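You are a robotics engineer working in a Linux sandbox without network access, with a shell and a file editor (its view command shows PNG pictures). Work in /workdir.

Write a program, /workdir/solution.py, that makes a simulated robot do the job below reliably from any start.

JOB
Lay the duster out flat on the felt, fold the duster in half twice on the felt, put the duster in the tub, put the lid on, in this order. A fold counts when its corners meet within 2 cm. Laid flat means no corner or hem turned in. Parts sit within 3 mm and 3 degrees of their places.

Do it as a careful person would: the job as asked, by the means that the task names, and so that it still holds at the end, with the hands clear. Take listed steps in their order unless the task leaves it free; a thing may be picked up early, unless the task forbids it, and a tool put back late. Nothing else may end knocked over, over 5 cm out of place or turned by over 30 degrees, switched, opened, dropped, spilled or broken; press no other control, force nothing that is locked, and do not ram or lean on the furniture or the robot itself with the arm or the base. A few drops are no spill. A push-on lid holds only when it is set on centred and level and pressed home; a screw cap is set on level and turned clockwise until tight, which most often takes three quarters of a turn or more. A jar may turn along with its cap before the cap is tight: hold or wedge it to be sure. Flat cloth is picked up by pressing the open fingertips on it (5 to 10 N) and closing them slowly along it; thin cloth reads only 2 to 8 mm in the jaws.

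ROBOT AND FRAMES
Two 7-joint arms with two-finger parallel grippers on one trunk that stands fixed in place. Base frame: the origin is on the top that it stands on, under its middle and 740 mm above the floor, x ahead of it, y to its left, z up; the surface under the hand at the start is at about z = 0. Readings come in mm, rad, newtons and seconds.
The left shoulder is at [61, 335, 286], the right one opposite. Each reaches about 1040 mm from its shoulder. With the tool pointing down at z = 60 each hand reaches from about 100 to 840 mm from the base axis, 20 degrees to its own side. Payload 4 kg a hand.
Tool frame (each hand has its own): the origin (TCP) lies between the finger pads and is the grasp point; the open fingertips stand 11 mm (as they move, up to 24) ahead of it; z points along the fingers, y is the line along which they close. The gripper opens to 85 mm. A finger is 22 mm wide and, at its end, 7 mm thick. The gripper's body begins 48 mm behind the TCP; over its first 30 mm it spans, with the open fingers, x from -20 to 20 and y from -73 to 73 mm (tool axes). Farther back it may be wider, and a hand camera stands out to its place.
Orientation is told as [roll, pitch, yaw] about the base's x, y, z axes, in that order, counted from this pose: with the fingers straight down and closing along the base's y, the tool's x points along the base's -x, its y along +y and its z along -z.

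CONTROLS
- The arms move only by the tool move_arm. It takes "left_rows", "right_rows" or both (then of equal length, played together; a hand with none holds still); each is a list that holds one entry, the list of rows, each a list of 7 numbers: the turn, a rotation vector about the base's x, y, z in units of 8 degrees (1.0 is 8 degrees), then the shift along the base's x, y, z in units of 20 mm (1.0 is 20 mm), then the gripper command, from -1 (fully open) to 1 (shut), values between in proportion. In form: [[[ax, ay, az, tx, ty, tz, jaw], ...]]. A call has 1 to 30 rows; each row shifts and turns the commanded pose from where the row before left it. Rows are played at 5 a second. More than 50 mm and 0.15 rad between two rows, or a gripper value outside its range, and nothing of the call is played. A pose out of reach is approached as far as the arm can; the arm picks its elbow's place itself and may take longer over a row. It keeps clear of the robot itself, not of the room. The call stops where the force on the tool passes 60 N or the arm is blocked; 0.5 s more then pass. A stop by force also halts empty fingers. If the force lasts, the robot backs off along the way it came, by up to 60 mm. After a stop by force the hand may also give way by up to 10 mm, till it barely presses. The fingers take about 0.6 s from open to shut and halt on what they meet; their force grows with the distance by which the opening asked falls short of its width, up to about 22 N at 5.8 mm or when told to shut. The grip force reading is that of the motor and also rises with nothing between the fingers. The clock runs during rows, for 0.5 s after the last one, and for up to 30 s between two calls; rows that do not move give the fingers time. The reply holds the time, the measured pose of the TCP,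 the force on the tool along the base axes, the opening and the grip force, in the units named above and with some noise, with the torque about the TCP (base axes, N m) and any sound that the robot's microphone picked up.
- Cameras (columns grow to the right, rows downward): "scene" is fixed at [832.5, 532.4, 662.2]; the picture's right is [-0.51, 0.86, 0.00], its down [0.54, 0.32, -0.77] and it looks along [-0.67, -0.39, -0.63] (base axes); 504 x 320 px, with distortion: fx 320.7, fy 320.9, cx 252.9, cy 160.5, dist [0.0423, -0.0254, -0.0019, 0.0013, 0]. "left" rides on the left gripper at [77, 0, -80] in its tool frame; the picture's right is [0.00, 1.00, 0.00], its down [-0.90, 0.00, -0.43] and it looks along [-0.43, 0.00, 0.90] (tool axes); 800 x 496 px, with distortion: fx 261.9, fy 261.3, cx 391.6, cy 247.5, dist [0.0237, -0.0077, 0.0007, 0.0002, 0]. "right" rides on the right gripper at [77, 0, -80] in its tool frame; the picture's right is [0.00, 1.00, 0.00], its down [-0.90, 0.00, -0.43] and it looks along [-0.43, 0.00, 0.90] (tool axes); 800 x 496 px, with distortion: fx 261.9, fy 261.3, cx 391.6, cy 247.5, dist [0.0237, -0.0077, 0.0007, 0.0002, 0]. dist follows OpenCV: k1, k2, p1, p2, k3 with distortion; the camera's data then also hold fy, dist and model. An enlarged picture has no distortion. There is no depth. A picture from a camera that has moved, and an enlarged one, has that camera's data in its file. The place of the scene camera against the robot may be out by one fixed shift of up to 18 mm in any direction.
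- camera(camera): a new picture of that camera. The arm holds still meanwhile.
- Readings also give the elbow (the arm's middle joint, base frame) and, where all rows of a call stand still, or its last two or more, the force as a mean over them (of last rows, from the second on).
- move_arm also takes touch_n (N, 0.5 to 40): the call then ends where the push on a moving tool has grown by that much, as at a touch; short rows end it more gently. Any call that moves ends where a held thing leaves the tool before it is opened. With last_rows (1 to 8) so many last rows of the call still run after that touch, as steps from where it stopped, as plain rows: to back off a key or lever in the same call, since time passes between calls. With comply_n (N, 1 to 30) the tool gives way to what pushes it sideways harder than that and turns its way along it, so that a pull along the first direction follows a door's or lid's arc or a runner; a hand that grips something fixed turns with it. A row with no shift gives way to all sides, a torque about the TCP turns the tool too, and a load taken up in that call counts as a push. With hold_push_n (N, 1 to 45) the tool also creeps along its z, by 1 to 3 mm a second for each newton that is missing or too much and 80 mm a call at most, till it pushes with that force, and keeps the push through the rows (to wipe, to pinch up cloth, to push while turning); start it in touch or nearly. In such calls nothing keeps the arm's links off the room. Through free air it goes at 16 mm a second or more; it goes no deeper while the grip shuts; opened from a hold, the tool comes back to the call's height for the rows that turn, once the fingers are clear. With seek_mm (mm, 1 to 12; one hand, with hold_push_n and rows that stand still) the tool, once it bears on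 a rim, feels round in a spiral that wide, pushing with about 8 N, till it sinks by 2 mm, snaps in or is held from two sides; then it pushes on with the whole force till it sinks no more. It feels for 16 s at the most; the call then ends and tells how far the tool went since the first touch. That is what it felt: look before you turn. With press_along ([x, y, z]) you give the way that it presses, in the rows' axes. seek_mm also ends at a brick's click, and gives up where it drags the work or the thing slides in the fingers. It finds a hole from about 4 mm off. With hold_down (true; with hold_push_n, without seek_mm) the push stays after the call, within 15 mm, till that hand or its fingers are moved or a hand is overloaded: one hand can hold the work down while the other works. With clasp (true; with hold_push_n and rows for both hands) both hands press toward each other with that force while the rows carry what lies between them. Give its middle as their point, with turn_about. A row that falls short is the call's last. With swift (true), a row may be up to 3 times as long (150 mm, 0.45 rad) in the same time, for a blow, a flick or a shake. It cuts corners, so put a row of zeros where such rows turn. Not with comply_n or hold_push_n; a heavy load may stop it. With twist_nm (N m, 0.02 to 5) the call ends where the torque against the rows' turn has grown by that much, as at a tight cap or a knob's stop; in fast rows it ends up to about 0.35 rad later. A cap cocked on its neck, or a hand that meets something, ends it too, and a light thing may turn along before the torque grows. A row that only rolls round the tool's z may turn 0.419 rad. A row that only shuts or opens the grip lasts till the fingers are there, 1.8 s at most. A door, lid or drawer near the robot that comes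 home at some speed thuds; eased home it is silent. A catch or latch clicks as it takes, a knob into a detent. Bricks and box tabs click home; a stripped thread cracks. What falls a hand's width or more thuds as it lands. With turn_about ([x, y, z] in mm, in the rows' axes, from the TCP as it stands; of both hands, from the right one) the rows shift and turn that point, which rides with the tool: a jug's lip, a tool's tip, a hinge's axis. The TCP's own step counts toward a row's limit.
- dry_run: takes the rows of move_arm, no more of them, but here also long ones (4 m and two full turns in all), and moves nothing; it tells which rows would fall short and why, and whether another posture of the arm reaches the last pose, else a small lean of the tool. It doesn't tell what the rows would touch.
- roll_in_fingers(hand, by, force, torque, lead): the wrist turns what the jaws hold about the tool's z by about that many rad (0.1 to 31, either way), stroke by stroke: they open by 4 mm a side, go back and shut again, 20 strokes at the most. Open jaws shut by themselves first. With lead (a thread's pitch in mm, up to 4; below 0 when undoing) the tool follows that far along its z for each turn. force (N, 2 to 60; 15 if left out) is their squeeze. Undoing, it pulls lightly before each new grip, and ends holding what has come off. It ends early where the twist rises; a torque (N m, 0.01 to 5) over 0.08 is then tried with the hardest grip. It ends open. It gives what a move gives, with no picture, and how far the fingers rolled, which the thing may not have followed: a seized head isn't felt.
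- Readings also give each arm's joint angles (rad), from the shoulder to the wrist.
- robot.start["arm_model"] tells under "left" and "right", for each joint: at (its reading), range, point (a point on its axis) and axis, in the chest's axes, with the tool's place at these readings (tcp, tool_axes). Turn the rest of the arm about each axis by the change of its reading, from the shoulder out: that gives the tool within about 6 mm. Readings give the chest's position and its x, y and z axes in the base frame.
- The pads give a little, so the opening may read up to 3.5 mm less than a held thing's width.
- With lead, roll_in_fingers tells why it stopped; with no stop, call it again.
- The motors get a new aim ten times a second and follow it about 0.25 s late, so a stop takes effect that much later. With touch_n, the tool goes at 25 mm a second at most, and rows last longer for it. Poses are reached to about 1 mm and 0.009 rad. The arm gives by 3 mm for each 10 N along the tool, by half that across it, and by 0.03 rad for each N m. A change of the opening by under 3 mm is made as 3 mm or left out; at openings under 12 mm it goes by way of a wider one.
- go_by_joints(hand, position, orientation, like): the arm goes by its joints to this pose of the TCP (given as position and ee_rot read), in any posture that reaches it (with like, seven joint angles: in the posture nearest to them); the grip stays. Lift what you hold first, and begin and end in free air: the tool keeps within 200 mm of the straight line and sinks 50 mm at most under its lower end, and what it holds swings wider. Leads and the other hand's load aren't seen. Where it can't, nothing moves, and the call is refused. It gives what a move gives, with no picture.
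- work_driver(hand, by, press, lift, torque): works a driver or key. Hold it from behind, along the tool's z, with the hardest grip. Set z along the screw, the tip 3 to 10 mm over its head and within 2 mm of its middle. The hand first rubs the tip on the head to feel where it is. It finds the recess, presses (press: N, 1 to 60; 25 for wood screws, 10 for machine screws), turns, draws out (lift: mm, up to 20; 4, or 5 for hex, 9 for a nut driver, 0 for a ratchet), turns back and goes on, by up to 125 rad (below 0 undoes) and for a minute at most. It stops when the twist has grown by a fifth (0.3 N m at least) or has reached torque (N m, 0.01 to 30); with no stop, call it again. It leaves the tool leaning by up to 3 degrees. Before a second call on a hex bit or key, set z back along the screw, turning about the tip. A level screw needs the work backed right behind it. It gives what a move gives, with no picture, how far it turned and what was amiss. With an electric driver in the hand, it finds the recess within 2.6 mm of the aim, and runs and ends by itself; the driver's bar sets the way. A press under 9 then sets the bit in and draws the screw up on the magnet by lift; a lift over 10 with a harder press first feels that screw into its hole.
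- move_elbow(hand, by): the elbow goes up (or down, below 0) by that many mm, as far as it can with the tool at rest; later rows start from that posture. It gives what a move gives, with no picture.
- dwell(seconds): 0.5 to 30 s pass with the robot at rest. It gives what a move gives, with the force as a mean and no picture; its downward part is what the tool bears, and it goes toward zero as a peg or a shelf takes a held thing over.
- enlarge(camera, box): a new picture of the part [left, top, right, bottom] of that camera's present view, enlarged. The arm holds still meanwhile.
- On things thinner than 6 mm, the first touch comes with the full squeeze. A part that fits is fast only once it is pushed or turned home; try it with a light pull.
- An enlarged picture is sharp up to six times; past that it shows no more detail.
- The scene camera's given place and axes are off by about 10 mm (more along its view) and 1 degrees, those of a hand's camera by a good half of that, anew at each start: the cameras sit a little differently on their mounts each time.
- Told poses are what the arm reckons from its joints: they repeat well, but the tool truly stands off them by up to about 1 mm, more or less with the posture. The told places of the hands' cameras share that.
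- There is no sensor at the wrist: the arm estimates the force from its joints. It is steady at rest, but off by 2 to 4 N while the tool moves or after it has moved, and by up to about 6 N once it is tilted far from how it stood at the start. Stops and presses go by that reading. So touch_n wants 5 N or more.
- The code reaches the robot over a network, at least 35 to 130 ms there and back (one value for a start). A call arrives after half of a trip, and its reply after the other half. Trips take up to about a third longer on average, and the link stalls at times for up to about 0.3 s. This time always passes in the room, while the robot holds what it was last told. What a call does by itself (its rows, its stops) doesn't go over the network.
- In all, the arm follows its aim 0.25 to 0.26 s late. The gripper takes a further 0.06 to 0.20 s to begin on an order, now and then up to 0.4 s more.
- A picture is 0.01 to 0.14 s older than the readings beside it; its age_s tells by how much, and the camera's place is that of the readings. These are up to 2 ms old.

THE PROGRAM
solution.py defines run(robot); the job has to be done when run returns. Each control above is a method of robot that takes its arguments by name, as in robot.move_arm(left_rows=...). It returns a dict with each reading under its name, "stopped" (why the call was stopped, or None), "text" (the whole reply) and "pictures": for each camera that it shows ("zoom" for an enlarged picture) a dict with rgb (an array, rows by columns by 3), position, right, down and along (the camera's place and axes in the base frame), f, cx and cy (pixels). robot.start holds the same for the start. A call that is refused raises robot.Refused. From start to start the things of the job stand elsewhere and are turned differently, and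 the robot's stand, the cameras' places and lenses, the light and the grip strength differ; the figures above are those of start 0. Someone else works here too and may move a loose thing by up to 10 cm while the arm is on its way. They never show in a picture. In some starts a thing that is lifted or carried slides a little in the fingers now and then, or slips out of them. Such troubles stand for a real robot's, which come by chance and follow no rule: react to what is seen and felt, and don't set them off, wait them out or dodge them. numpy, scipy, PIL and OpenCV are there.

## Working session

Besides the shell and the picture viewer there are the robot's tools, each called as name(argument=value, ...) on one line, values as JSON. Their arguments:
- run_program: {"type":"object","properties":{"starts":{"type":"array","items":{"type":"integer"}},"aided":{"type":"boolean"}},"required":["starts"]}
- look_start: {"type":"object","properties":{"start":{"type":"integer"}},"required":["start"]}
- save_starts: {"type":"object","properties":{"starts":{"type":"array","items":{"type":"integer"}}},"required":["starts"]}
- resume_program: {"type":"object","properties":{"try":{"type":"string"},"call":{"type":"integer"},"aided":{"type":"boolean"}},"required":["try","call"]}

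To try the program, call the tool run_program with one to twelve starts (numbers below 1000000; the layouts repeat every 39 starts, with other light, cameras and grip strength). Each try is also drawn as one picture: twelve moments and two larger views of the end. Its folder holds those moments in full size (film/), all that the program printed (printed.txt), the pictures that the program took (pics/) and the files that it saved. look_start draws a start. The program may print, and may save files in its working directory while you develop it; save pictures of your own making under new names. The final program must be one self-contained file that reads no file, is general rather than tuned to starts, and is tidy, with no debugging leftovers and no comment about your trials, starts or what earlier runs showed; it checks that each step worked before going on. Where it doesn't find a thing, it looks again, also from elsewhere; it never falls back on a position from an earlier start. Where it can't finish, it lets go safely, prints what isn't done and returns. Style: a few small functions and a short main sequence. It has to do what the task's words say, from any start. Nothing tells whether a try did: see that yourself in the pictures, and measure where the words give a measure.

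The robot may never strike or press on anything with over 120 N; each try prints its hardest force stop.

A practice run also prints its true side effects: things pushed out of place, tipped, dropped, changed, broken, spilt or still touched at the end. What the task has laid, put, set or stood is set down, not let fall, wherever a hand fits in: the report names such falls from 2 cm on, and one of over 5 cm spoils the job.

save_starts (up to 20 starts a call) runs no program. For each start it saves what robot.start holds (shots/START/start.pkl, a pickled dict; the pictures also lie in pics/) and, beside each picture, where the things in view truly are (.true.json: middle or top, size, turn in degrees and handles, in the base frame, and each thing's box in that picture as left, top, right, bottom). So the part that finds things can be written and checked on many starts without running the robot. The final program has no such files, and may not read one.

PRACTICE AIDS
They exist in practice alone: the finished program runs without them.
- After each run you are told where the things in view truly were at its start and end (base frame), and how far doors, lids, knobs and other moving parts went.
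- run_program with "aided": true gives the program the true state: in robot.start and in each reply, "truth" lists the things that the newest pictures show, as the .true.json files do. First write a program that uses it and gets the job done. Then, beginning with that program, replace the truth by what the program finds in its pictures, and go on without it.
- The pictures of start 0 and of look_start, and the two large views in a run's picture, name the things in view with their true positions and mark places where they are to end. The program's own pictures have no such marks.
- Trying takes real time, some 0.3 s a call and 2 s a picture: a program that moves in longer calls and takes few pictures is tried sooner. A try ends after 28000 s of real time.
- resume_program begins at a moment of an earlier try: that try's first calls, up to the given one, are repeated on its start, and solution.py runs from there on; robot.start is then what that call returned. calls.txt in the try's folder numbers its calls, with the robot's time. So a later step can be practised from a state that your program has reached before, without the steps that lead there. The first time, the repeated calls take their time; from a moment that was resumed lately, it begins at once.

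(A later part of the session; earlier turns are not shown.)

```bash
cd /workdir && cat src/f_fold.py src/f_tub.py
```

```text
# ---------------------------------------------------------------- folding

HALF = DUSTER_SIDE / 2
# The hands' ways as (ahead of the folded duster's middle, height)s. Held by a hem, the far half is drawn down backwards
# and the near half is brought forward over it. Held by a crease, both halves are drawn down together.
HEM_LAY = ((154, 276), (84, 235), (-31, 195), (-66, 135), (-72, 88), (-12, 52), (33, 3))
CREASE_LAY = ((-153, 160), (-143, 125), (-78, 100), (-13, 65), (37, 28), (62, 11))
LANDING = ((-14, 42, 0.2), (9, 27, 0.35), (6, 7, 0.3), (6, 3, 0))  # (ahead of the end, height, slant of the fingers)s
HEM_SPAN = 292
CREASE_PINCHES = ((44, 0), (42, 2), (46, 1), (44, 4), (40, 0))  # (opening, shift from the middle)s for one try after another
TWO_LAYERS = 2.6, 5.8  # what the jaws read when they clamp a loop of both layers


def carried(held, to, turn, z):
    """The hands' poses after they are taken together to that middle and height, and turned about it."""
    spin, level = np.exp(1j * turn), np.mean([pose.z for pose in held.values()])
    return {hand: Pose(to + (pose.at - middle_of(held)) * spin, z + pose.z - level, pose.yaw + turn, pose.lean * spin)
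            for hand, pose in held.items()}


def steady_stances(bench, stops, limit, upright=False):
    """(cost, first poses) with one sideways lean for each hand that serves at all the stops; the first may have to be upright."""
    cost, leans = 0, {}
    for hand in stops[0]:
        best = limit, 0
        for lean in [0] if upright and not leans else SIDE_LEAN:
            worst = 40 * lean ** 2
            for pose in (stop[hand] for stop in stops):
                if worst < best[0]:
                    worst = max(worst, 40 * lean ** 2 + bench.strain(hand, pose._replace(lean=pose.lean + lean * np.exp(1j * pose.yaw))))
            best = min(best, (worst, lean), key=cost_of)
        cost, leans[hand] = cost + best[0], best[1]
        if cost >= limit:
            return np.inf, None
    leant = [{hand: pose._replace(lean=pose.lean + leans[hand] * np.exp(1j * pose.yaw)) for hand, pose in stop.items()} for stop in stops]
    cost += max(map(crowding, leant))
    return (cost, leant[0]) if cost < limit else (np.inf, None)


def holds_of(grips, splays=(0, 0)):
    """Every way to share two grips out among the hands, which lean apart by these angles."""
    apart = unit(grips[1].at - grips[0].at)
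    for hands, sides in product(permutations(HANDS), product((1j, -1j), repeat=2)):
        yield {hand: Pose(grip.at, 0, wound(hand, grip.at, np.angle(grip.inward * side)), splay * apart)
               for hand, grip, side, splay in zip(hands, grips, sides, splays)}


def fold_path(held, ahead, lay, middle, way):
    """Lifts what is held (3 stops), and lays it down that way so that the folded duster has its middle there."""
    start, (run, top), turn = middle_of(held), lay[0], np.angle(way / ahead)
    rise = [carried(held, start + (middle + way * run - start) * share, turn * share, top * z) for share, z in ((0, 0.55), (0.1, 0.95), (0.55, 1))]
    return rise + [carried(held, middle + way * s, turn, z) for s, z in lay]


def fold_cost(bench, held, ahead, lay, middle, way, limit):
    """(cost, pinching poses) for a fold by this hold."""
    path = fold_path(held, ahead, lay, middle, way)
    effort = abs(np.angle(way / ahead)) / 2 + abs(middle - middle_of(held)) / 400
    cost, poses = steady_stances(bench, [held, path[-1]] + [path[3]] * (lay is CREASE_LAY), limit - effort, lay is CREASE_LAY)
    for stop in (3, 5, 7, 1) if poses and lay is HEM_LAY else ():
        if cost + effort < limit:
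            cost = max(cost, stances(bench, fold_path(poses, ahead, lay, middle, way)[stop])[0])
    return cost + effort, poses


def best_fold(bench, holds, lay, spots):
    """Of (poses, the side that they face)s and spots, the easiest: its pinching poses, side, lay, middle and way."""
    best, limit = None, 2 * OUT
    holds = [(held, ahead) for held, ahead in holds if steady_stances(bench, [held], OUT, lay is CREASE_LAY)[0] < OUT]
    for (spot_cost, middle, way), (held, ahead) in product(spots, holds):
        if spot_cost < limit and along(way, ahead) > -0.1:
            cost, poses = fold_cost(bench, held, ahead, lay, middle, way, min(OUT, limit - spot_cost))
            if cost < min(OUT, limit - spot_cost):
                best, limit = (touching(poses), ahead, lay, middle, way), spot_cost + cost
    if not best:
        raise Hitch('the hands do not reach to fold the duster')
    return best


def fold_spots(bench, width, trail, onward):
    """(cost, middle, way)s on the felt for a folded duster that first touches at the trail; onward(middle, way) costs the next step."""
    spots, shape = [], rectangle(HALF + 30, width + 16)
    for way in bench.felt.axis * np.exp(2j * np.pi * np.arange(12) / 12):
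        for middle in grid(bench.felt.at, 105, 52.5, bench.felt.axis).ravel():
            cost = clutter(bench, middle + way * shape, -10) + clutter(bench, middle + way * (np.linspace(-0.5j, 0.5j, 7) * width + trail), 30) / 8
            if cost < 3:
                spots.append((cost + onward(middle, way), middle, way))
    return sorted(spots, key=cost_of)


def crease_holds(hems, fold):
    """The holds across the doubled duster, at these points of its hems and of its folded edge."""
    across = unit(fold - hems)
    grips = [Grip(hems + 8 * across, 1j * across), Grip(fold - 8 * across, 1j * across)]
    return list(product(holds_of(grips, (0, -0.22)), (1j * across, -1j * across)))


def second_fold_cost(bench, middle, way):
    """How hard the doubled duster is to fold again from there, and then to turn its creases toward the tub."""
    best = OUT
    for (held, ahead), shift in product(crease_holds(middle + 73 * way, middle - 73 * way), (0, -60)):
        best = min(best, fold_cost(bench, held, ahead, CREASE_LAY, middle + shift * ahead, ahead, best)[0])
    return best + 1.2 * (1 + along(way, unit(bench.tub.at - middle)))


def facing(ring, way):
    """The outline's corners, beginning with the side that faces that way."""
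    quad = quad_of(ring)
    return np.roll(quad, -np.argmax(along(quad + np.roll(quad, -1), way)))


def corner_seen(bench, hand, near, inward, reach):
    """Where the hand's own camera sees the duster's corner, lying open near that place."""
    ring = duster_ring([bench.picture(hand)], near, 120, 0.8, bench.felt, bench.tub)
    for corner in corners_of(ring) if ring is not None else ():
        if abs(corner.at - near) < reach and along(corner.inward, inward) > 0.95 and abs(corner.angle - 1.5) < 0.35 and corner.blunt < 7:
            return corner.at - corner.inward * corner.blunt
    raise Hitch('a corner does not lie open where it should')


def lay_far_half(bench, path, inwards):
    """Hangs the duster and lays its far half, anew while a corner of that tucks under; returns where these corners lie."""
    for tries_left in (2, 1, 0):
        bench.arms.follow(path[:4])
        bench.arms.right_elbows(HANDS)
        bench.arms.follow(path[4:-1], 25)
        try:
            return {hand: corner_seen(bench, hand, path[-1][hand].at - 43 * inward, inward, 70) for hand, inward in inwards.items()}
        except Hitch:
            if not tries_left:
                raise
            path = path[5:2:-1] + path[3:]


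def spanning(poses, span):
    return {hand: pose._replace(at=middle_of(poses) + span / 2 * unit(pose.at - middle_of(poses))) for hand, pose in poses.items()}


def fold_once(bench, ring):
    """Takes the flat duster by two corners and lays these on the other two; returns the way to the folded edge."""
    arms, quad, holds = bench.arms, quad_of(ring), []
    for a, b in zip(quad, np.roll(quad, -1)):
        across = unit(b - a)
        grips = [Grip(a + (11 + 27j) * across, 1j * across), Grip(b + (-11 + 27j) * across, 1j * across)]
        holds += [(held, -1j * across) for held in holds_of(grips)]
    spots = fold_spots(bench, DUSTER_SIDE, 125, lambda *spot: second_fold_cost(bench, *spot))
    poses, ahead, lay, middle, way = best_fold(bench, holds, HEM_LAY, spots)
    inwards = {hand: unit(unit(middle_of(poses) - pose.at) - ahead) for hand, pose in poses.items()}
    hover(bench, poses, [CORNER_WIDTH] * 2, fold_path(poses, ahead, lay, middle, way))
    corners = {hand: corner_seen(bench, hand, min(quad, key=lambda at: abs(at - pose.at)), inwards[hand], 22) for hand, pose in poses.items()}
    pinch(bench, poses, 7, [-ahead * (CORNER_WIDTH / 2 - 2)] * 2)
    held = {hand: pose._replace(at=arms.pose(hand).at) for hand, pose in poses.items()}
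    span = abs(held['left'].at - held['right'].at) + max(0, HEM_SPAN - abs(corners['left'] - corners['right']))
    try_hold(bench, HANDS, CORNER_WIDTH)
    path, bench.duster = [stances(bench, stop)[1] for stop in fold_path(spanning(held, span), ahead, lay, middle, way)], middle
    mates = lay_far_half(bench, path, {hand: inward * way / ahead for hand, inward in inwards.items()})
    spin = unit((mates['left'] - mates['right']) / (corners['left'] - corners['right']))
    landing = [spanning({hand: Pose(mates[hand] + (pose.at - corners[hand] + ahead * s) * spin, z, pose.yaw + np.angle(spin), (pose.lean + ahead * slant) * spin)
                         for hand, pose in held.items()}, span) for s, z, slant in LANDING]
    arms.follow(landing, 15)
    wipe_off(bench, CORNER_WIDTH + 6)
    return -ahead * spin


def shifted(poses, by):
    return {hand: pose._replace(at=pose.at + by) for hand, pose in poses.items()}


def take_crease(bench, poses, ahead, width):
    """Pinches up a loop of the doubled duster; at the hems the jaws must read both layers, or the inner one would fall out."""
    arms, (at_hems, _) = bench.arms, poses
    pinch(bench, poses, 8, [ahead * (width / 2 - 2)] * 2)
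    if not TWO_LAYERS[0] - 0.4 * (bench.hitches > 1) < arms.state[at_hems + '_opening'] < TWO_LAYERS[1]:
        wipe_off(bench, width + 6)
        raise Hitch('the pinch missed a layer')
    return {hand: pose._replace(at=arms.pose(hand).at) for hand, pose in poses.items()}


def fold_again(bench, ring, to_crease):
    """Lifts the doubled duster across its middle and lays it down fourfold; returns the ways to its first and second crease."""
    quad = facing(ring, -to_crease)
    across, (width, shift) = 1j * unit(quad[1] - quad[0]), CREASE_PINCHES[bench.hitches % len(CREASE_PINCHES)]
    depths = along(ring - quad[:2].mean(), across)[abs(along(ring - quad.mean(), 1j * across)) < 26]
    hems, fold = (quad.mean() + across * (depths[side].mean() - along(quad.mean() - quad[0], across)) for side in (depths < 60, depths > 60))

    def to_first(way):
        return 1j * way * np.sign(along(1j * way, across) or 1)

    def onward(middle, way):
        return stowing_plan(bench, middle + 72 * (way + to_first(way)), to_first(way), way, ROUGH_LEANS)[0]
    poses, *lay = best_fold(bench, crease_holds(hems, fold), CREASE_LAY, fold_spots(bench, HALF + 30, -140, onward))
    poses = shifted(poses, -shift * lay[0])
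    hover(bench, poses, [width] * 2, fold_path(poses, *lay), ring)
    path, bench.duster = fold_path(take_crease(bench, poses, lay[0], width), *lay), lay[-2]
    bench.arms.follow(path[:4], 25)
    bench.arms.follow(path[4:], 20)
    release_crease(bench)
    return [across * lay[-1] / lay[0], lay[-1]]


def is_folded(bench, ring, to_crease, width):
    """Whether the duster lies on the felt as a neat oblong; a layer that is askew or short makes another stand out."""
    quad = facing(ring, to_crease)
    local = (ring - quad[:2].mean()) / (1j * unit(quad[1] - quad[0]))
    return (HALF - 22 < local.real.max() < HALF + 10 and width - 20 < np.ptp(local.imag) < width + 14
            and area(ring) > 0.84 * HALF * width and outside(bench.felt, ring).max() < 5)


# ---------------------------------------------------------------- the tub

# The folded corner's way along a diagonal of the tub, as (ahead of its middle, toward the first crease, height)s.
TUB_LAY = ((-200, 32, 30), (-165, 32, 70), (-100, 32, 72), (-20, 22, 70), (45, 12, 58), (72, 8, 34), (76, 8, 14))
TUB_LEANS = [complex(ahead, aside) for aside in (0, 0.15, -0.15, 0.3, -0.3) for ahead in (0.2, 0.4, 0, -0.2)]
ROUGH_LEANS = [0.3, 0.2 + 0.25j, 0.2 - 0.25j]
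BITE_WIDTH, DRAWBAR = 40, 90


def run_up(bench, grip, goal, way):
    """(cost, the fingers' places, their turns) for towing the duster like a trailer, to arrive at the goal heading that way."""
    ahead, t, found = -grip.inward, np.linspace(0, 1, 9)[:, None], []
    start, end = grip.at - DRAWBAR * ahead, goal - DRAWBAR * way
    for handle in (20, 45, 85, 140):
        controls = np.array([start, start + handle * ahead, end - handle * way, end])
        track = (t ** np.arange(4) * (1 - t) ** np.arange(3, -1, -1) * [1, 3, 3, 1]) @ controls
        headings = unit((t ** np.arange(3) * (1 - t) ** np.arange(2, -1, -1) * [1, 2, 1]) @ np.diff(controls) + 1e-6)
        places, turns = track + DRAWBAR * headings, np.unwrap(np.angle(headings / ahead))
        slews = abs(np.angle(np.diff(places) / (headings[1:] + headings[:-1])))
        cost = abs(np.diff(places)) @ (1 / 400 + np.maximum(slews - 0.6, 0) ** 2 / 30)
        cost += clutter(bench, np.r_[track + 45j * headings, track - 45j * headings, places[:-1]], 150) / 16
        found.append((cost, places, turns))
    return min(found, key=cost_of)


def tub_path(bench, pose, places, turns, lay, lean):
    """Tows the duster to the tub (8 stops), and draws it over the rim and down inside."""
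    over_lid = outside(bench.lid, places) < 25
    tow = [Pose(at, 30 + 18 * high, pose.yaw + turn, pose.lean + (lean - pose.lean) * share)
           for at, high, turn, share in zip(places, over_lid, turns, np.linspace(0, 0.7, len(places)))]
    return tow[1:] + [Pose(at, z, tow[-1].yaw, lean) for at, z in lay[1:]]


def stowing_plan(bench, tip, to_first, to_second, leans):
    """(cost, hand, pinching pose, path) for the easiest way to take the duster to the tub by its folded corner."""
    ahead, side = unit(to_first + to_second), 1j * np.sign((to_first / to_second).imag)
    grip, best = Grip(tip + ahead * (6 * side - 16), -ahead), (3 * OUT, None, None, None)
    pinches = [(hand, *bench.stance(hand, Pose(grip.at, 0, yaw, 0.03 * grip.inward), SIDE_LEAN * np.exp(1j * yaw)))
               for hand in HANDS for yaw in wound(hand, grip.at, np.angle(ahead * np.array([1j, -1j])))]
    for way in bench.tub.axis * unit(1 + 1j) * QUARTERS:
        lay = [(bench.tub.at + way * (s + aside * side), z) for s, aside, z in TUB_LAY]
        tow_cost, *tow = run_up(bench, grip, lay[0][0], way)
        for (hand, pinch_cost, pose), lean in product(pinches, leans):
            cost = tow_cost + pinch_cost + 20 * abs(pose.lean) ** 2 + 15 * lean.imag ** 2 + 3 * (lean.real - 0.25) ** 2
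            if cost < best[0]:
                path = tub_path(bench, pose, *tow, lay, way * lean)
                cost += max(bench.strain(hand, path[k]) for k in (3, 9, -1))
                best = min(best, (cost, hand, pose, path), key=cost_of)
    return best


def stow(bench, ring, to_first, to_second):
    """Takes the corner where both creases meet, from which no layer can fall away, and slides the duster into the tub."""
    arms, quad, ahead = bench.arms, quad_of(ring), unit(to_first + to_second)
    corner, bench.tub = quad[np.argmax(along(quad, ahead))], bench.measure(TUB, bench.tub)
    _, hand, pose, path = stowing_plan(bench, corner + ahead * along(ring - corner, ahead).max(), to_first, to_second, TUB_LEANS)
    if not hand:
        raise Hitch('no hand reaches both the duster and the tub')
    path = [{hand: stop} for stop in path]
    hover(bench, {hand: pose}, [BITE_WIDTH], path, ring)
    pinch(bench, {hand: pose}, 9, [-ahead * (BITE_WIDTH / 2 - 3)])
    arms.follow([raised(arms.poses([hand]), 14)] + path[:9], 18)
    if strayed(bench.picture(hand), TUB, bench.tub) and not bench.hitches:
        arms.follow([raised(path[7], -15)], 18)
        raise Hitch('the tub has been moved')
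    arms.follow(path[9:-2], 18)
    if arms.feel(path[-2:], 5, 12) and arms.pose(hand).z > 25:
        raise Hitch('the hand met the tub')
    arms.set_jaws([hand], 24)
    arms.follow([raised(arms.poses([hand]), 70)], 20)


def tub_contents(bench):
    """The outline of the duster if most of it lies in the tub, else None."""
    bench.tub = bench.measure(FULL_TUB, bench.tub)
    ring = duster_ring([bench.view], bench.tub.at, 200, 1.2, bench.felt, None)
    return ring if ring is not None and outside(bench.tub, ring.mean()) < 0 else None


def lies_neatly(bench, ring):
    """Whether the duster is still folded to a square, and nowhere reaches up to the rim."""
    sides, (x, y, z) = cv2.minAreaRect(np.float32(np.c_[ring.real, ring.imag]))[1], bench.view.frame(bench.view.mount)[0]
    at_rim = ring + (complex(x, y) - ring) * (TUB.top - 6) / z
    return outside(bench.tub, at_rim).max() < -2 and HALF - 28 < min(sides) and max(sides) < HALF + 18 and area(ring) > 0.86 * np.prod(sides)


def fetch_out(bench, ring):
    """Lifts the duster out of the tub and lays it on the felt."""
    middle = bench.tub.at + (ring.mean() - bench.tub.at) * min(1, 25 / abs(ring.mean() - bench.tub.at))
    moves = [(0, Move([Grip(middle, way)], ahead, bench.drape)) for way in bench.tub.axis * QUARTERS[:2] for ahead in QUARTERS]
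    move, poses, path = best_move(bench, moves)
    hover(bench, raised(poses, 14), [BITE_WIDTH], path)
    pinch(bench, raised(poses, 14), 8)
    bench.arms.follow(hang(bench, list(poses), move.ahead, move.lay)[1], 25)
    wipe_off(bench, CORNER_WIDTH)


def fold_and_stow(bench):
    """Takes each step only when the pictures show that the one before it worked; else it begins anew."""
    creases, stowed = [], False
    while bench.has_time():
        try:
            ring = tub_contents(bench) if stowed else None
            if ring is not None:
                if len(creases) == 2 and lies_neatly(bench, ring):
                    return
                creases = []
                fetch_out(bench, ring)
            ring, stowed = bench.outline(), False
            if bench.hitches > 4:
                creases = []
            if len(creases) == 2 and is_folded(bench, ring, creases[1], HALF):
                stowed = True
                stow(bench, ring, *creases)
            elif len(creases) == 1 and is_folded(bench, ring, creases[0], DUSTER_SIDE):
                creases = fold_again(bench, ring, creases[0])
            else:
                creases = []
                creases = [fold_once(bench, flatten(bench, ring))]
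            bench.hitches = 0
        except Hitch:
            set_down(bench)
    raise Hitch('it does not come to lie folded in the tub')


# ---------------------------------------------------------------- the lid

KNOB = 28
ASKEW_LID = LID._replace(top=33)


def sized_up(view, kind, seen):
    """The true place of a lid that was looked for at the kind's height, and its true height, from its apparent size."""
    x, y, z = view.frame(view.mount)[0]
    scale = kind.side / seen.side
    return Square(complex(x, y) + (seen.at - complex(x, y)) * scale, seen.axis, kind.side), z - (z - kind.top) * scale


def find_lid(bench):
    """The lid and the height of its top: on the table, on the tub, or roughly where it leans on something."""
    for attempt in range(6):
        view = bench.look_down(bench.lid.at, 270, bench.lid.axis)
        rough = search([view], ASKEW_LID, bench.lid.at, 130)
        if rough and abs(rough.at - bench.lid.at) < 35:
            seen = refine([view], ASKEW_LID, rough)
            if seen or attempt > 1:
                return sized_up(view, ASKEW_LID, seen) if seen else (rough, ASKEW_LID.top)
        bench.lid = rough or search(bench.all_views(), ASKEW_LID, bench.felt.at, 550) or bench.tub
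    raise Hitch('the lid is not to be seen')


def moved_with(pose, lid, goal, about=0):
    """The hand's pose that puts the lid square on the goal's place, by a turn of about that much."""
    turn = about + np.angle((goal.axis / lid.axis / np.exp(1j * about)) ** 4) / 4
    return Pose(goal.at + (pose.at - lid.at) * np.exp(1j * turn), pose.z, pose.yaw + turn, pose.lean * np.exp(1j * turn))


def lid_plan(bench, lid, top, goal):
    """The hand, its pose at the knob just over the lid's plate, and its turn for taking the lid to the goal."""
    found = []
    for hand, heading, lean, quarter in product(HANDS, np.arange(12) * np.pi / 6, SIDE_LEAN, QUARTERS):
        turn = np.angle(goal.axis * quarter / lid.axis)
        if abs(turn) < 2:
            knob = Pose(lid.at, top + 14 + 11 * abs(lean), wound(hand, lid.at, heading), lean * np.exp(1j * heading))
            take = backed_off(knob, -12)
            put = moved_with(take, lid, goal, turn)
            strain = max(bench.strain(hand, pose._replace(z=110)) for pose in (take, between(take, put, 0.5), put))
            found.append((strain + 12 * lean ** 2 + abs(turn) / 2, hand, take, turn))
    return min(found, key=cost_of)[1:]


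def grip_knob(bench, hand, take, lid, top):
    """Lowers the open fingers round the knob while the lid is seen to stay, and shuts them."""
    arms = bench.arms
    arms.jaws[hand] = 66
    bench.go({hand: backed_off(take, 55)})
    for back in (30, 0):
        seen = locate(bench.picture(hand), LID._replace(top=top), lid.at, 130)
        if not seen or abs(seen.at - lid.at) > (15 if top == ASKEW_LID.top else 5):
            raise Hitch('the lid has been moved')
        arms.feel([{hand: backed_off(take, back)}], 5, 9)
    arms.set_jaws([hand], KNOB + 6)
    arms.set_jaws([hand], 0)
    if abs(arms.state[hand + '_opening'] - KNOB) > 5:
        raise Hitch('the knob was missed')


def lower_lid(bench, hand, goal, top, turn=0):
    """Carries the gripped lid over the goal, squares it by sight, and presses it down; tells if it came to that height."""
    arms, pose = bench.arms, bench.arms.pose(hand)
    clear = pose._replace(z=max(pose.z + 10, 82))
    arms.follow([{hand: clear}, {hand: moved_with(clear, bench.lid, goal, turn)}], 20)
    pose, view = arms.pose(hand), bench.picture(hand)
    kind = LID._replace(top=pose.z - 3)
    bench.lid, height = sized_up(view, kind, locate(view, kind, pose.at, 30) or goal._replace(side=LID.side))
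    home = moved_with(pose, bench.lid, goal)._replace(z=pose.z - height + top)
    arms.follow([{hand: home._replace(z=home.z + 14)}], 15)
    arms.feel([{hand: home._replace(z=home.z - 9)}], 3, 15)
    bench.lid = goal
    if 3.5 < arms.pose(hand).z - home.z < 10 and top > LID.top:
        arms.play({hand: [[0] * 6 + [1]] * 2}, hold_push_n=15, seek_mm=5, press_along=[0, 0, -1])
    return arms.pose(hand).z - home.z < 3.5


def let_go(bench):
    """Sets down what is held, opens the fingers and draws low hands back."""
    arms = bench.arms
    for hand in HANDS:
        if arms.holds(hand) and arms.state[hand + '_contact_force'][2] < 8:
            arms.feel([{hand: arms.pose(hand)._replace(z=6)}], 5, 9)
        if arms.jaws[hand] < 60:
            arms.set_jaws([hand], 60)
        if arms.pose(hand).z < 100:
            arms.play(arms.rows([{hand: backed_off(arms.pose(hand), 50)}], 25, 0.14))


def put_lid_on(bench):
    """Seats the lid on the tub; where it does not go home it is laid on the felt, and tub and lid are measured anew."""
    aside, seated = Square(bench.middle, bench.felt.axis, LID.side), False
    for _ in range(10):
        try:
            lid, top = find_lid(bench)
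            bench.lid = lid
            if seated and abs(top - SEATED_LID.top) < 5 and abs(lid.at - bench.tub.at) < 15:
                return
            seated, goal = False, aside
            if top < 20:
                goal = bench.tub = bench.measure(FULL_TUB, bench.tub)
            hand, take, turn = lid_plan(bench, lid, top, goal)
            grip_knob(bench, hand, take, lid, top)
            seated = goal is not aside and lower_lid(bench, hand, goal, SEATED_LID.top, turn)
            if not seated:
                lower_lid(bench, hand, aside, LID.top, turn if goal is aside else 0)
        except Hitch:
            pass
        let_go(bench)
    raise Hitch('it does not go home')


def run(robot):
    bench = Bench(robot)
    for step, undone in ((survey, 'nothing is done'), (fold_and_stow, 'the duster is not put away and the lid is not on'),
                         (put_lid_on, 'the lid is not on')):
        try:
            step(bench)
        except (Hitch, robot.Refused) as hitch:
            print(f'Unfinished, {undone}: {hitch}.')
            return let_go(bench)
    print('The duster lies folded in the tub and the lid is on.')
```

```bash
cd /workdir && cat src/z_dev.py; cat dev/build.sh dev/lg.sh dev/o.sh dev/p.sh dev/rec.py dev/lib.py dev/multi.py dev/g3.py
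```

```text
# ---- dev tail
import time, pickle, sys, traceback
T0=time.time(); REC=[]
def log(*a,out=False):
    t=f"[{time.time()-T0:.0f}] "+' '.join(str(x).replace("np.float64","").replace("np.complex128","") for x in a)
    open('log.txt','a').write(t+'\n')
    if out: print(t)
def fmt(p): return f'({p.at.real:.0f},{p.at.imag:.0f},{p.z:.0f} y{np.degrees(p.yaw):.0f} l{np.degrees(abs(p.lean)):.0f})'
def fmts(P): return ' '.join(h[0]+fmt(p) for h,p in P.items())
class Spy:
    def __init__(s,r): SPY[:]=[s]; s.r=r; s.start=r.start; s.Refused=r.Refused; s.truth={}; s.n=0; s.t=0
    def __getattr__(s,name):
        f=getattr(s.r,name)
        def g(**k):
            s.n+=1
            if s.t>LIMIT: raise SystemError('time limit')
            try: r=f(**k)
            except s.Refused as e: log(s.n,'REFUSED',name,e); raise
            if r.get("t",s.t)-s.t>14: log(s.n,"LONG",name,round(r["t"]-s.t,1))
            s.last=r
            s.t=r.get("t",s.t)
            if name in('camera','enlarge'): s.truth.update({t['name']:t for t in r.get('truth',[])})
            if name=='dry_run':
                for key in r:
                    if 'fall short' in key: log(s.n,'dry',key[:5],r[key].split("(",1)[-1][:60])
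            elif r.get('stopped'): log(s.n,'touch' if 'as much as' in r['stopped'] else 'STOP',r['stopped'][11:30 if 'as much as' in r['stopped'] else 100])
            if name=='move_elbow': log(s.n,'elbow',k['hand'],r[k['hand']+'_elbow'])
            return r
        return g
def sq(q): return None if not q else f'({q.at.real:.1f},{q.at.imag:.1f} {np.degrees(np.angle(q.axis)):.1f} {q.side:.1f})'
def save(): pickle.dump(REC,open('rec.pkl','wb'))
_bm=best_move
def best_move(bench,moves):
    t=time.time(); r=_bm(bench,moves); d=[c for c,m in moves if m is r[0]][0]
    log(f'  move V3 doubt {d:.1f}',fmts(r[1]),'->',fmts(r[2][-1]),f'{time.time()-t:.1f}s'); REC[-1]['grips']=[g.at for g in r[0].grips]; REC[-1]['tag']=REC[-1].get('tag','')+f' {len(r[1])}h'; save(); return r
_st=stretch
def stretch(bench,sure):
    a=bench.arms; s0=abs(a.pose('left').at-a.pose('right').at); _st(bench,sure); r=abs(a.pose("left").at-a.pose("right").at); log(f"  stretch {int(sure)} {s0:.0f}->{r:.0f}",a.state['left_opening'],a.state['right_opening']); return r
_pi=pinch
def pinch(bench,*a,**k):
    r=_pi(bench,*a,**k); A=bench.arms; log('  pinched n',bench.robot.n,[(h[0],A.state[h+'_opening'],round(A.pose(h).z,1),A.state[h+'_contact_force'][2]) for h in HANDS if A.jaws[h]==0]); return r
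_ld=Bench.look_down
def look_down(s,*a,**k): s.lastview=_ld(s,*a,**k); return s.lastview
Bench.look_down=look_down
_ol=Bench.outline
def outline(b):
    ring=_ol(b); spy=b.robot
    d=spy.truth.get('duster',{}); cs=corners_of(ring); v=b.ringview
    P=grid(ring.mean(),260,1.0,b.felt.axis)[::-1]
    REC.append(dict(ring=ring,truth=d,img=v.read(v.rgb,P,2).astype(np.uint8),P0=P[0,0],ax=b.felt.axis,n=spy.n)); save()
    pickle.dump({k:v for k,v in vars(b).items() if k in('wall','mounts','duster','last_held','middle')} | {k:tuple(getattr(b,k)) for k in ('felt','tub','lid')},open(f'bench{spy.n}.pkl','wb'))
    log(f'#{len(REC)} n{spy.n} t{spy.t:.0f} area {area(ring)/297**2:.3f} open',d.get('lies_open'),[(round(np.degrees(c.angle)),round(c.blunt)) for c in cs] if len(cs)<6 else len(cs))
    return ring
Bench.outline=outline
_run=run
def run(robot):
    spy=Spy(robot); b=Bench(spy)
    try: test(spy,b) if 'test' in globals() else _run(spy)
    except Exception as e:
        log('EXC',repr(e),[(f.name,f.lineno) for f in traceback.extract_tb(e.__traceback__)][1:],out=True)
    log('end t',spy.t,'calls',spy.n,[round(area(r['ring'])/297**2,2) for r in REC],out=True)

def wrap(name,show):
    f=globals()[name]
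    def g(*a,**k):
        t=time.time(); r=f(*a,**k); log(' ',name,show(r,*a),f'{time.time()-t:.0f}s'); return r
    globals()[name]=g
wrap('best_fold',lambda r,*a:fmts(r[0])+' -> '+fmts(fold_path(*r)[-1]))
wrap('lid_plan',lambda r,*a:r[0]+fmt(r[1])+f' turn {r[2]:.2f}')
wrap('fold_spots',lambda r,*a:f'{len(r)} best {r[0][0]:.1f}' if r else 'none')
def corners4(b):
    d=b.robot.truth.get('duster')
    if d: C=np.array(d['own_corners']); return [round(np.linalg.norm(C[i]-C[j])) for i,j in ((0,1),(1,2),(2,3),(3,0),(0,2),(1,3))]
_if=is_folded
def is_folded(b,ring,way,width):
    r=_if(b,ring,way,width); quad=facing(ring,way); local=(ring-quad[:2].mean())/(1j*unit(quad[1]-quad[0]))
    REC[-1].setdefault('checks',[]).append((way,width,r)); save()
    log(f'  folded? {width:.0f} {int(r)} n{b.robot.n} len {local.real.max():.0f} wid {np.ptp(local.imag):.0f} way {np.degrees(np.angle(way)):.0f}',corners4(b),relq(b,ring.mean(),way),out=abs(area(ring)/HALF/width-1)<0.4); return r
_sd=set_down
def set_down(b): log('HITCH',b.robot.n,sys.exc_info()[1],out=True); _sd(b)

wrap('locate',lambda r,v,k,at,*a:f'{k.name} {k.top:.0f} {sq(r)} off {abs(r.at-at) if r else -1:.1f}')
wrap('sized_up',lambda r,*a:f'{sq(r[0])} top {r[1]:.1f}')
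wrap('lower_lid',lambda r,b,h,*a:f'{r} {fmt(b.arms.pose(h))} F{b.arms.state[h+"_contact_force"]} n{b.robot.n}')
_ln=lies_neatly
def lies_neatly(b,ring):
    P=grid(b.tub.at,260,1.0,b.tub.axis)[::-1]; REC.append(dict(ring=ring,truth=b.robot.truth.get('duster',{}),img=b.view.read(b.view.rgb,P,2).astype(np.uint8),P0=P[0,0],ax=b.tub.axis,n=b.robot.n,tag='tub')); save()
    r=_ln(b,ring); sd=cv2.minAreaRect(np.float32(np.c_[ring.real,ring.imag]))[1]
    log(f'  neat? {int(r)} n{b.robot.n} {sd[0]:.0f}x{sd[1]:.0f} fill {area(ring)/np.prod(sd):.2f} out {outside(b.tub,ring).max():.0f} rim {outside(b.tub,ring+(complex(*b.view.frame(b.view.mount)[0][:2])-ring)*44/b.view.frame(b.view.mount)[0][2]).max():.1f}',corners4(b),out=True); return r
_hi=Hitch.__init__
def hi(s,m):
    _hi(s,m); log('hitch:',m,[f.name for f in traceback.extract_stack()[-5:-1]],SPY[0].n if SPY else '',*([SPY[0].last['text'].replace('\n',' | ')[:900]] if 'get there' in m else []))
Hitch.__init__=hi
SPY=[]

LIMIT=800
_sw=stow
def stow(b,ring,*a):
    sp=stowing_plan
    def sp2(*aa):
        r=sp(*aa); log(f'  stow plan {r[0]:.1f}',r[1],r[1] and fmt(r[2]),r[1] and fmt(r[3][7]),r[1] and fmt(r[3][-1]),out=True); return r
    globals()['stowing_plan']=sp2
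    try: _sw(b,ring,*a)
    finally: globals()['stowing_plan']=sp
_sm=smooth
def smooth(b,ring): log('  smooth n',b.robot.n); REC[-1]['tag']='smooth'; _sm(b,ring)

_kt=Bench.keep_track
def kt(b,view):
    b.ringview=view; t,l=b.tub,b.lid; _kt(b,view)
    if (t,l)!=(b.tub,b.lid): log('  TRACK tub',round(abs(t.at-b.tub.at)),'lid',round(abs(l.at-b.lid.at)),out=True)
Bench.keep_track=kt

_so=sweep_out
def sweep_out(b,ring,c): log('  sweep n',b.robot.n,round(c.blunt)); REC[-1]['tag']='sweep'; _so(b,ring,c)
_to=turn_over
def turn_over(b,*a): log('  turn n',b.robot.n); REC[-1]['tag']='turn'; _to(b,*a)
_th=try_hold
def try_hold(b,hands,w):
    A=b.arms; pl=A.play; got=[]
    def play(*a,**k):
        r=pl(*a,**k); got.append([(h[0],A.state[h+'_opening']) for h in hands]); return r
    A.play=play
    try: _th(b,hands,w)
    finally: del A.play; log('  tried',got[0])
_wo=wipe_off
def wipe_off(b,w):
    A=b.arms; log('  wipe',[(h[0],A.state[h+'_opening'],fmt(A.pose(h))) for h in b.creeps]); _wo(b,w)


def relq(b,at,way):
    d=b.robot.truth.get('duster')
    if d: Q=(np.array(d['own_corners'])@[1,1j,0]-at)/way; return sorted((round(q.imag),round(q.real)) for q in Q)
_cs=corner_seen
def corner_seen(b,h,near,inw,reach):
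    r=_cs(b,h,near,inw,reach); d=b.robot.truth.get('duster'); t=''
    if d: C=np.array(d['own_corners']); Z=C@[1,1j,0]; k=np.argsort(abs(Z-r))[:2]; t=[(np.round((Z[i]-r)/-inw),int(C[i,2])) for i in k if abs(Z[i]-r)<30]
    log('  corner',h,h in b.mounts,'n',b.robot.n,'vs plan',np.round((r-near)/-inw),'true-seen',t); return r
_tr=take_crease
def take_crease(b,poses,*a):
    held=_tr(b,poses,*a); b.robot.camera(camera='scene'); ahead=1j*unit(np.subtract(*[p.at for p in held.values()]))
    log('  crease n',b.robot.n,[(h[0],b.arms.state[h+'_opening'],round(abs(p.lean),2)) for h,p in held.items()],relq(b,middle_of(held),ahead),out=True); return held
LIMIT=900
LIMIT=1000
#!/bin/bash
cd /workdir/src; cat a_head.py b_vision.py c_motion.py d_bench.py $(ls e_*.py f_*.py 2>/dev/null) z_dev.py $1 > /workdir/solution.py; python -c "exec(open('/workdir/solution.py').read())"
#!/bin/bash
# lg.sh RUN starts...
r=$1; shift; for s in "$@"; do echo == $s; grep -a -E '#|pinched|tried|stretch|HITCH|STOP|FOLD|EXC|sweep|smooth|turn n|move V|folded|neat|stow|TRACK' /workdir/runs/${r}_start$s/log.txt | cut -d' ' -f2- | tr -d "()'" | sed 's/ open .*//; s/ area//; s/ t\([0-9]*\) / t\1 /; s/pinched n//; s/move \(V.\) doubt \([0-9.-]*\).*/\1 d\2/; s/, [0-9.-]*, [0-9.-]*\([],]\)/\1/g; s/the //g; s/force on tool passed its limit at//; s/readings are.*//; s/stretch/st/; s/did not get there.*//; s/; commanded.*//; s/EXC SystemErr.*/LIMIT/' | tr '\n' ' ' | sed 's/#/\n#/g' | tr -s ' '| tr -d ',' | cut -c1-190; done
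#!/bin/bash
cd /workdir; date; cut -c1-220 runs/$1_*/log.txt | grep -v -E 'touch|elbow|LONG|fold_spots|_start'; W=400 C=4 bash dev/see.sh $1 ${2:-2}
#!/bin/bash
cd /workdir; date; cut -c1-220 runs/$1_*/log.txt | grep -v -E 'touch|elbow|LONG|fold_spots|_start'; python dev/mont.py runs/$1_* 'x*.png' ${2:-4} ${3:-400}
# rec.py RUN starts [first last] : montage of recorded looks
exec(open('/workdir/dev/lib.py').read())
run=sys.argv[1]; W=int(os.environ.get('W',250)); cols=int(os.environ.get('C',8)); ims=[]
for s in sys.argv[2].split(','):
    s,_,sel=s.partition(':')
    R=pickle.load(open(glob.glob(f'/workdir/runs/{run}_*start{s}*/rec.pkl')[0] if s else glob.glob(f'/workdir/runs/{run}*/rec.pkl')[0],'rb')); idx=list(range(len(R)))
    if sel: a,_,b=sel.partition('-'); idx=idx[int(a)-1:int(b or a)]
    for i in idx:
        r=R[i]; im=np.ascontiguousarray(r['img'][...,::-1]); n=im.shape[0]
        im=np.clip((im.astype(float)-30)*1.35,0,255).astype(np.uint8)
        px=lambda p:(int(round(((p-r['P0'])/r['ax']).real)),int(round(-((p-r['P0'])/r['ax']).imag)))
        for k,c in enumerate(r['truth'].get('own_corners',[])): cv2.circle(im,px(complex(*c[:2])),7,(0,0,255),2)
        for g in r.get('grips',[]): cv2.drawMarker(im,px(g),(255,0,0),cv2.MARKER_CROSS,22,3)
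        m=r['ring'].mean(); x,y=px(m); h=int(os.environ.get('H',235)); im=cv2.copyMakeBorder(im,400,400,400,400,0)[y+400-h:y+400+h,x+400-h:x+400+h]
        im=cv2.resize(im,(W,W),interpolation=cv2.INTER_AREA); cv2.putText(im,f"{s}#{i+1} {area(r['ring'])/297**2:.2f} {r.get('tag','')}",(3,13),0,0.45,(255,255,255),1); ims.append(im)
    while len(ims)%cols and not os.environ.get('PACK'): ims.append(np.zeros((W,W,3),np.uint8))
while len(ims)%cols: ims.append(np.zeros((W,W,3),np.uint8))
cv2.imwrite('/workdir/view/m.png',np.vstack([np.hstack(ims[i:i+cols]) for i in range(0,len(ims),cols)]))
import pickle,json,time,glob,os,sys
exec(''.join(open(f).read() for f in sorted(glob.glob('/workdir/src/[a-f]_*.py'))))
def loadpic(f):
    p=json.load(open(f[:-4]+'.json')); p['rgb']=cv2.imread(f)[...,::-1].copy(); return p
def sq(q): return None if not q else f'({q.at.real:.1f},{q.at.imag:.1f} {np.degrees(np.angle(q.axis)):.1f} {q.side:.1f})'
def load(tr,n=None):
    f=sorted(glob.glob(f'/workdir/runs/{tr}*/bench{n or "*"}.pkl'),key=lambda f:int(f.split('bench')[-1][:-4]))[-1]
    d=pickle.load(open(f,'rb')); R=pickle.load(open(os.path.dirname(f)+'/rec.pkl','rb'))
    class Rb: start={}
    b=Bench(Rb())
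    for k,v in d.items(): setattr(b,k,Square(*v) if k in('felt','tub','lid') else v)
    if isinstance(b.wall,tuple): b.wall=b.wall[0]
    return b,R
def fmt(p): return f'({p.at.real:.0f},{p.at.imag:.0f},{p.z:.0f} y{np.degrees(p.yaw):.0f} l{np.degrees(abs(p.lean)):.0f})'
def fmts(P): return ' '.join(h[0]+fmt(p) for h,p in P.items())
# multi.py harness.py 'params' TRY/N ... : build a program that resumes from any of these moments
import sys,subprocess,pickle
h,par,pts=sys.argv[1],sys.argv[2],sys.argv[3:]
S={}
for p in pts:
    tr,n=p.split('/'); n,_,bn=n.partition(':'); S[p]=(open(f'/workdir/runs/{tr}/bench{bn or n}.pkl','rb').read(),[l for l in open(f'/workdir/runs/{tr}/calls.txt') if l.split()[0].rstrip(':.')==n][0])
import re
T={k:(v[0],float(re.search(r't\s*=?\s*([0-9.]+)',v[1]).group(1)) if re.search(r'\bt\s*=?\s*([0-9.]+)',v[1]) else float(re.findall(r'[0-9]+\.[0-9]+',v[1])[0])) for k,v in S.items()}
print({k:v[1] for k,v in T.items()})
tail=f'POINTS={T!r}\n'+open('/workdir/dev/resume.py').read().replace("d=pickle.loads(SAVED)","t=spy.dwell(seconds=0.5)['t']; key=min(POINTS,key=lambda k:abs(POINTS[k][1]-t)); KEY[:]=[key]; d=pickle.loads(POINTS[key][0]); log(key,t)")+'KEY=[]\nLIMIT=5000\n'+open('/workdir/dev/common.py').read()+open('/workdir/dev/'+h).read()+'\n'+par+'\n'
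open('/tmp/res_tail.py','w').write(tail); subprocess.run(['/workdir/dev/build.sh','/tmp/res_tail.py'])
def stage(b,tag,at,z=20,size=330):
    snap(b,tag,at+22-28j,size,z); Q=tc(b); log(tag,[tuple(int(x) for x in q) for q in Q],meet(b.robot),[b.arms.state[h+'_opening'] for h in HANDS],out=True)
_wo2=wipe_off
def wipe_off(b,w):
    _wo2(b,w); stage(b,'free',b.duster,size=400)
_rc2=release_crease
def release_crease(b):
    _rc2(b); stage(b,'free',b.duster)
_tr2=take_crease
def take_crease(b,p,*a):
    r=_tr2(b,p,*a); stage(b,'ridge',b.duster); return r
def longway(ring,b):
    """the way to the spine or crease, from the true corners"""
    q=quad_of(ring); C=(tc(b)@[1,1j,0]).mean(); ways=[-1j*unit(y-x) for x,y in zip(q,np.roll(q,-1))]
    return max(ways,key=lambda w:along(ring.mean()-C,w))
FROM,TO=0,3
CREASE=None
def test(spy,b):
    restore(spy,b,0,0); ring=b.outline()
    if FROM==0: way=fold_once(b,ring); ring=b.outline()
    else: way=longway(ring,b) if FROM==1 else CREASE
    if FROM<=1:
        is_folded(b,ring,way,297)
        if TO==1: return
        way=fold_again(b,ring,way); ring=b.outline()
    is_folded(b,ring,way[1],148.5)
    if TO==2: return
    stow(b,ring,*way); stage(b,'in',b.tub.at,20,300); ring=tub_contents(b); lies_neatly(b,ring)
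    if TO==4: put_lid_on(b)
```

```bash
cd /workdir; bash dev/lg.sh 132 85 104
```

```text
== 85

#1 n23 t34 0.245 V3 d4.7 29 [l 7.7 r 6.6] tried [l 7.6 r 2.8] hitch: there is no way to lay duster from this hold [fold_and_stow flatten spread hang] 30 HITCH 30 there is no way to lay duste
#2 n38 t73 0.256 V3 d19.2 43 [l 7.3] tried [l 2.3] 
#3 n58 t113 0.335 V3 d3.1 63 [l 7.1 r 7.5] tried [l 2.1 r 2.3] st 0 214->265 2.1 2.3 
#4 n79 t154 0.462 V3 d5.3 84 [l 8.2 r 6.8] tried [l 2.1 r 2.1] st 0 213->236 2.1 2.1 
#5 n100 t202 0.659 V3 d4.5 105 [l 7.1 r 6.4] tried [r 1.6 l 2.3] st 0 189->245 2.3 2.1 
#6 n121 t243 0.894 V3 d1.1 128 [l 8.2 r 6.7] tried [l 1.6 r 2.1] st 1 225->233 1.6 2.1 
#7 n142 t279 0.915 sweep n 142 27 
#8 n161 t309 0.949 V3 d3.6 168 [l 6.3 r 7.6] tried [r 1.6 l 2.1] st 1 228->234 2.1 1.6 
#9 n182 t350 0.935 sweep n 182 23 
#10 n201 t377 0.937 V3 d2.4 212 [l 10.4 r 7.1] tried [l 2.1 r 2.1] st 0 198->206 2.1 2.1 
#11 n228 t425 0.970 sweep n 228 11 sweep n 244 19 
#12 n263 t479 0.970 V3 d4.1 270 [l 5.4 r 7.9] tried [l 1.6 r 2.1] st 1 221->230 1.6 2.1 
#13 n284 t520 0.950 sweep n 284 13 sweep n 300 22 
#14 n319 t572 0.968 V3 d3.5 326 [l 9.7 r 7.9] tried [l 2.1 r 2.1] st 1 214->222 2.3 2.1 
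#15 n340 t615 0.950 sweep n 340 13 sweep n 356 24 
#16 n375 t672 0.969 V3 d1.4 hitch: duster has been moved [fold_and_stow flatten spread hover] 378 HITCH 378 duster has been moved 
#17 n386 t692 0.970 V3 d1.4 hitch: duster has been moved [fold_and_stow flatten spread hover] 389 HITCH 389 duster has been moved 
#18 n397 t712 0.969 V3 d3.9 402 [l 6.6 r 6.7] tried [l 2.1 r 2.1] st 1 232->237 2.1 2.1 
#19 n416 t754 0.933 sweep n 416 23 sweep n 432 32 hitch: duster is not to be seen [tidy sweep_corners outline outline] 478 HITCH 478 duster is not to be seen hitch: duster is not to be seen 
== 104

#1 n23 t34 0.227 V3 d6.0 38 [l 6.0 r 6.2] tried [l 2.5 r 2.9] st 0 146->269 2.5 2.9 
#2 n54 t100 0.549 V3 d1.3 59 [l 6.7 r 5.7] tried [r 2.5 l 2.5] st 0 220->244 2.5 2.5 
#3 n75 t139 0.934 sweep n 75 11 
#4 n94 t172 0.933 smooth n 94 
#5 n119 t217 0.954 126 [l 7.6 r 7.5] tried [l 2.5 r 2.5] 
#6 n138 t254 0.477 folded? 297 1 n138 len 150 wid 305 way 13 [288 2] [-147 -66 143 -75] 145 [l 7.9 r 9.3] 
#7 n154 t294 0.239 folded? 148 1 n154 len 150 wid 150 way 104 [12 21] [58 -72 74 -48] stow plan 8.1 left 4433360 y-211 l2 51228330 y-247 l1 75641514 y-247 l0 163 [l 8.8] neat? 1 n174 153x155
```

```bash
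cd /workdir && PACK=1 W=240 C=8 python dev/rec.py 132 85,78 && echo ok
```

```text
ok
```

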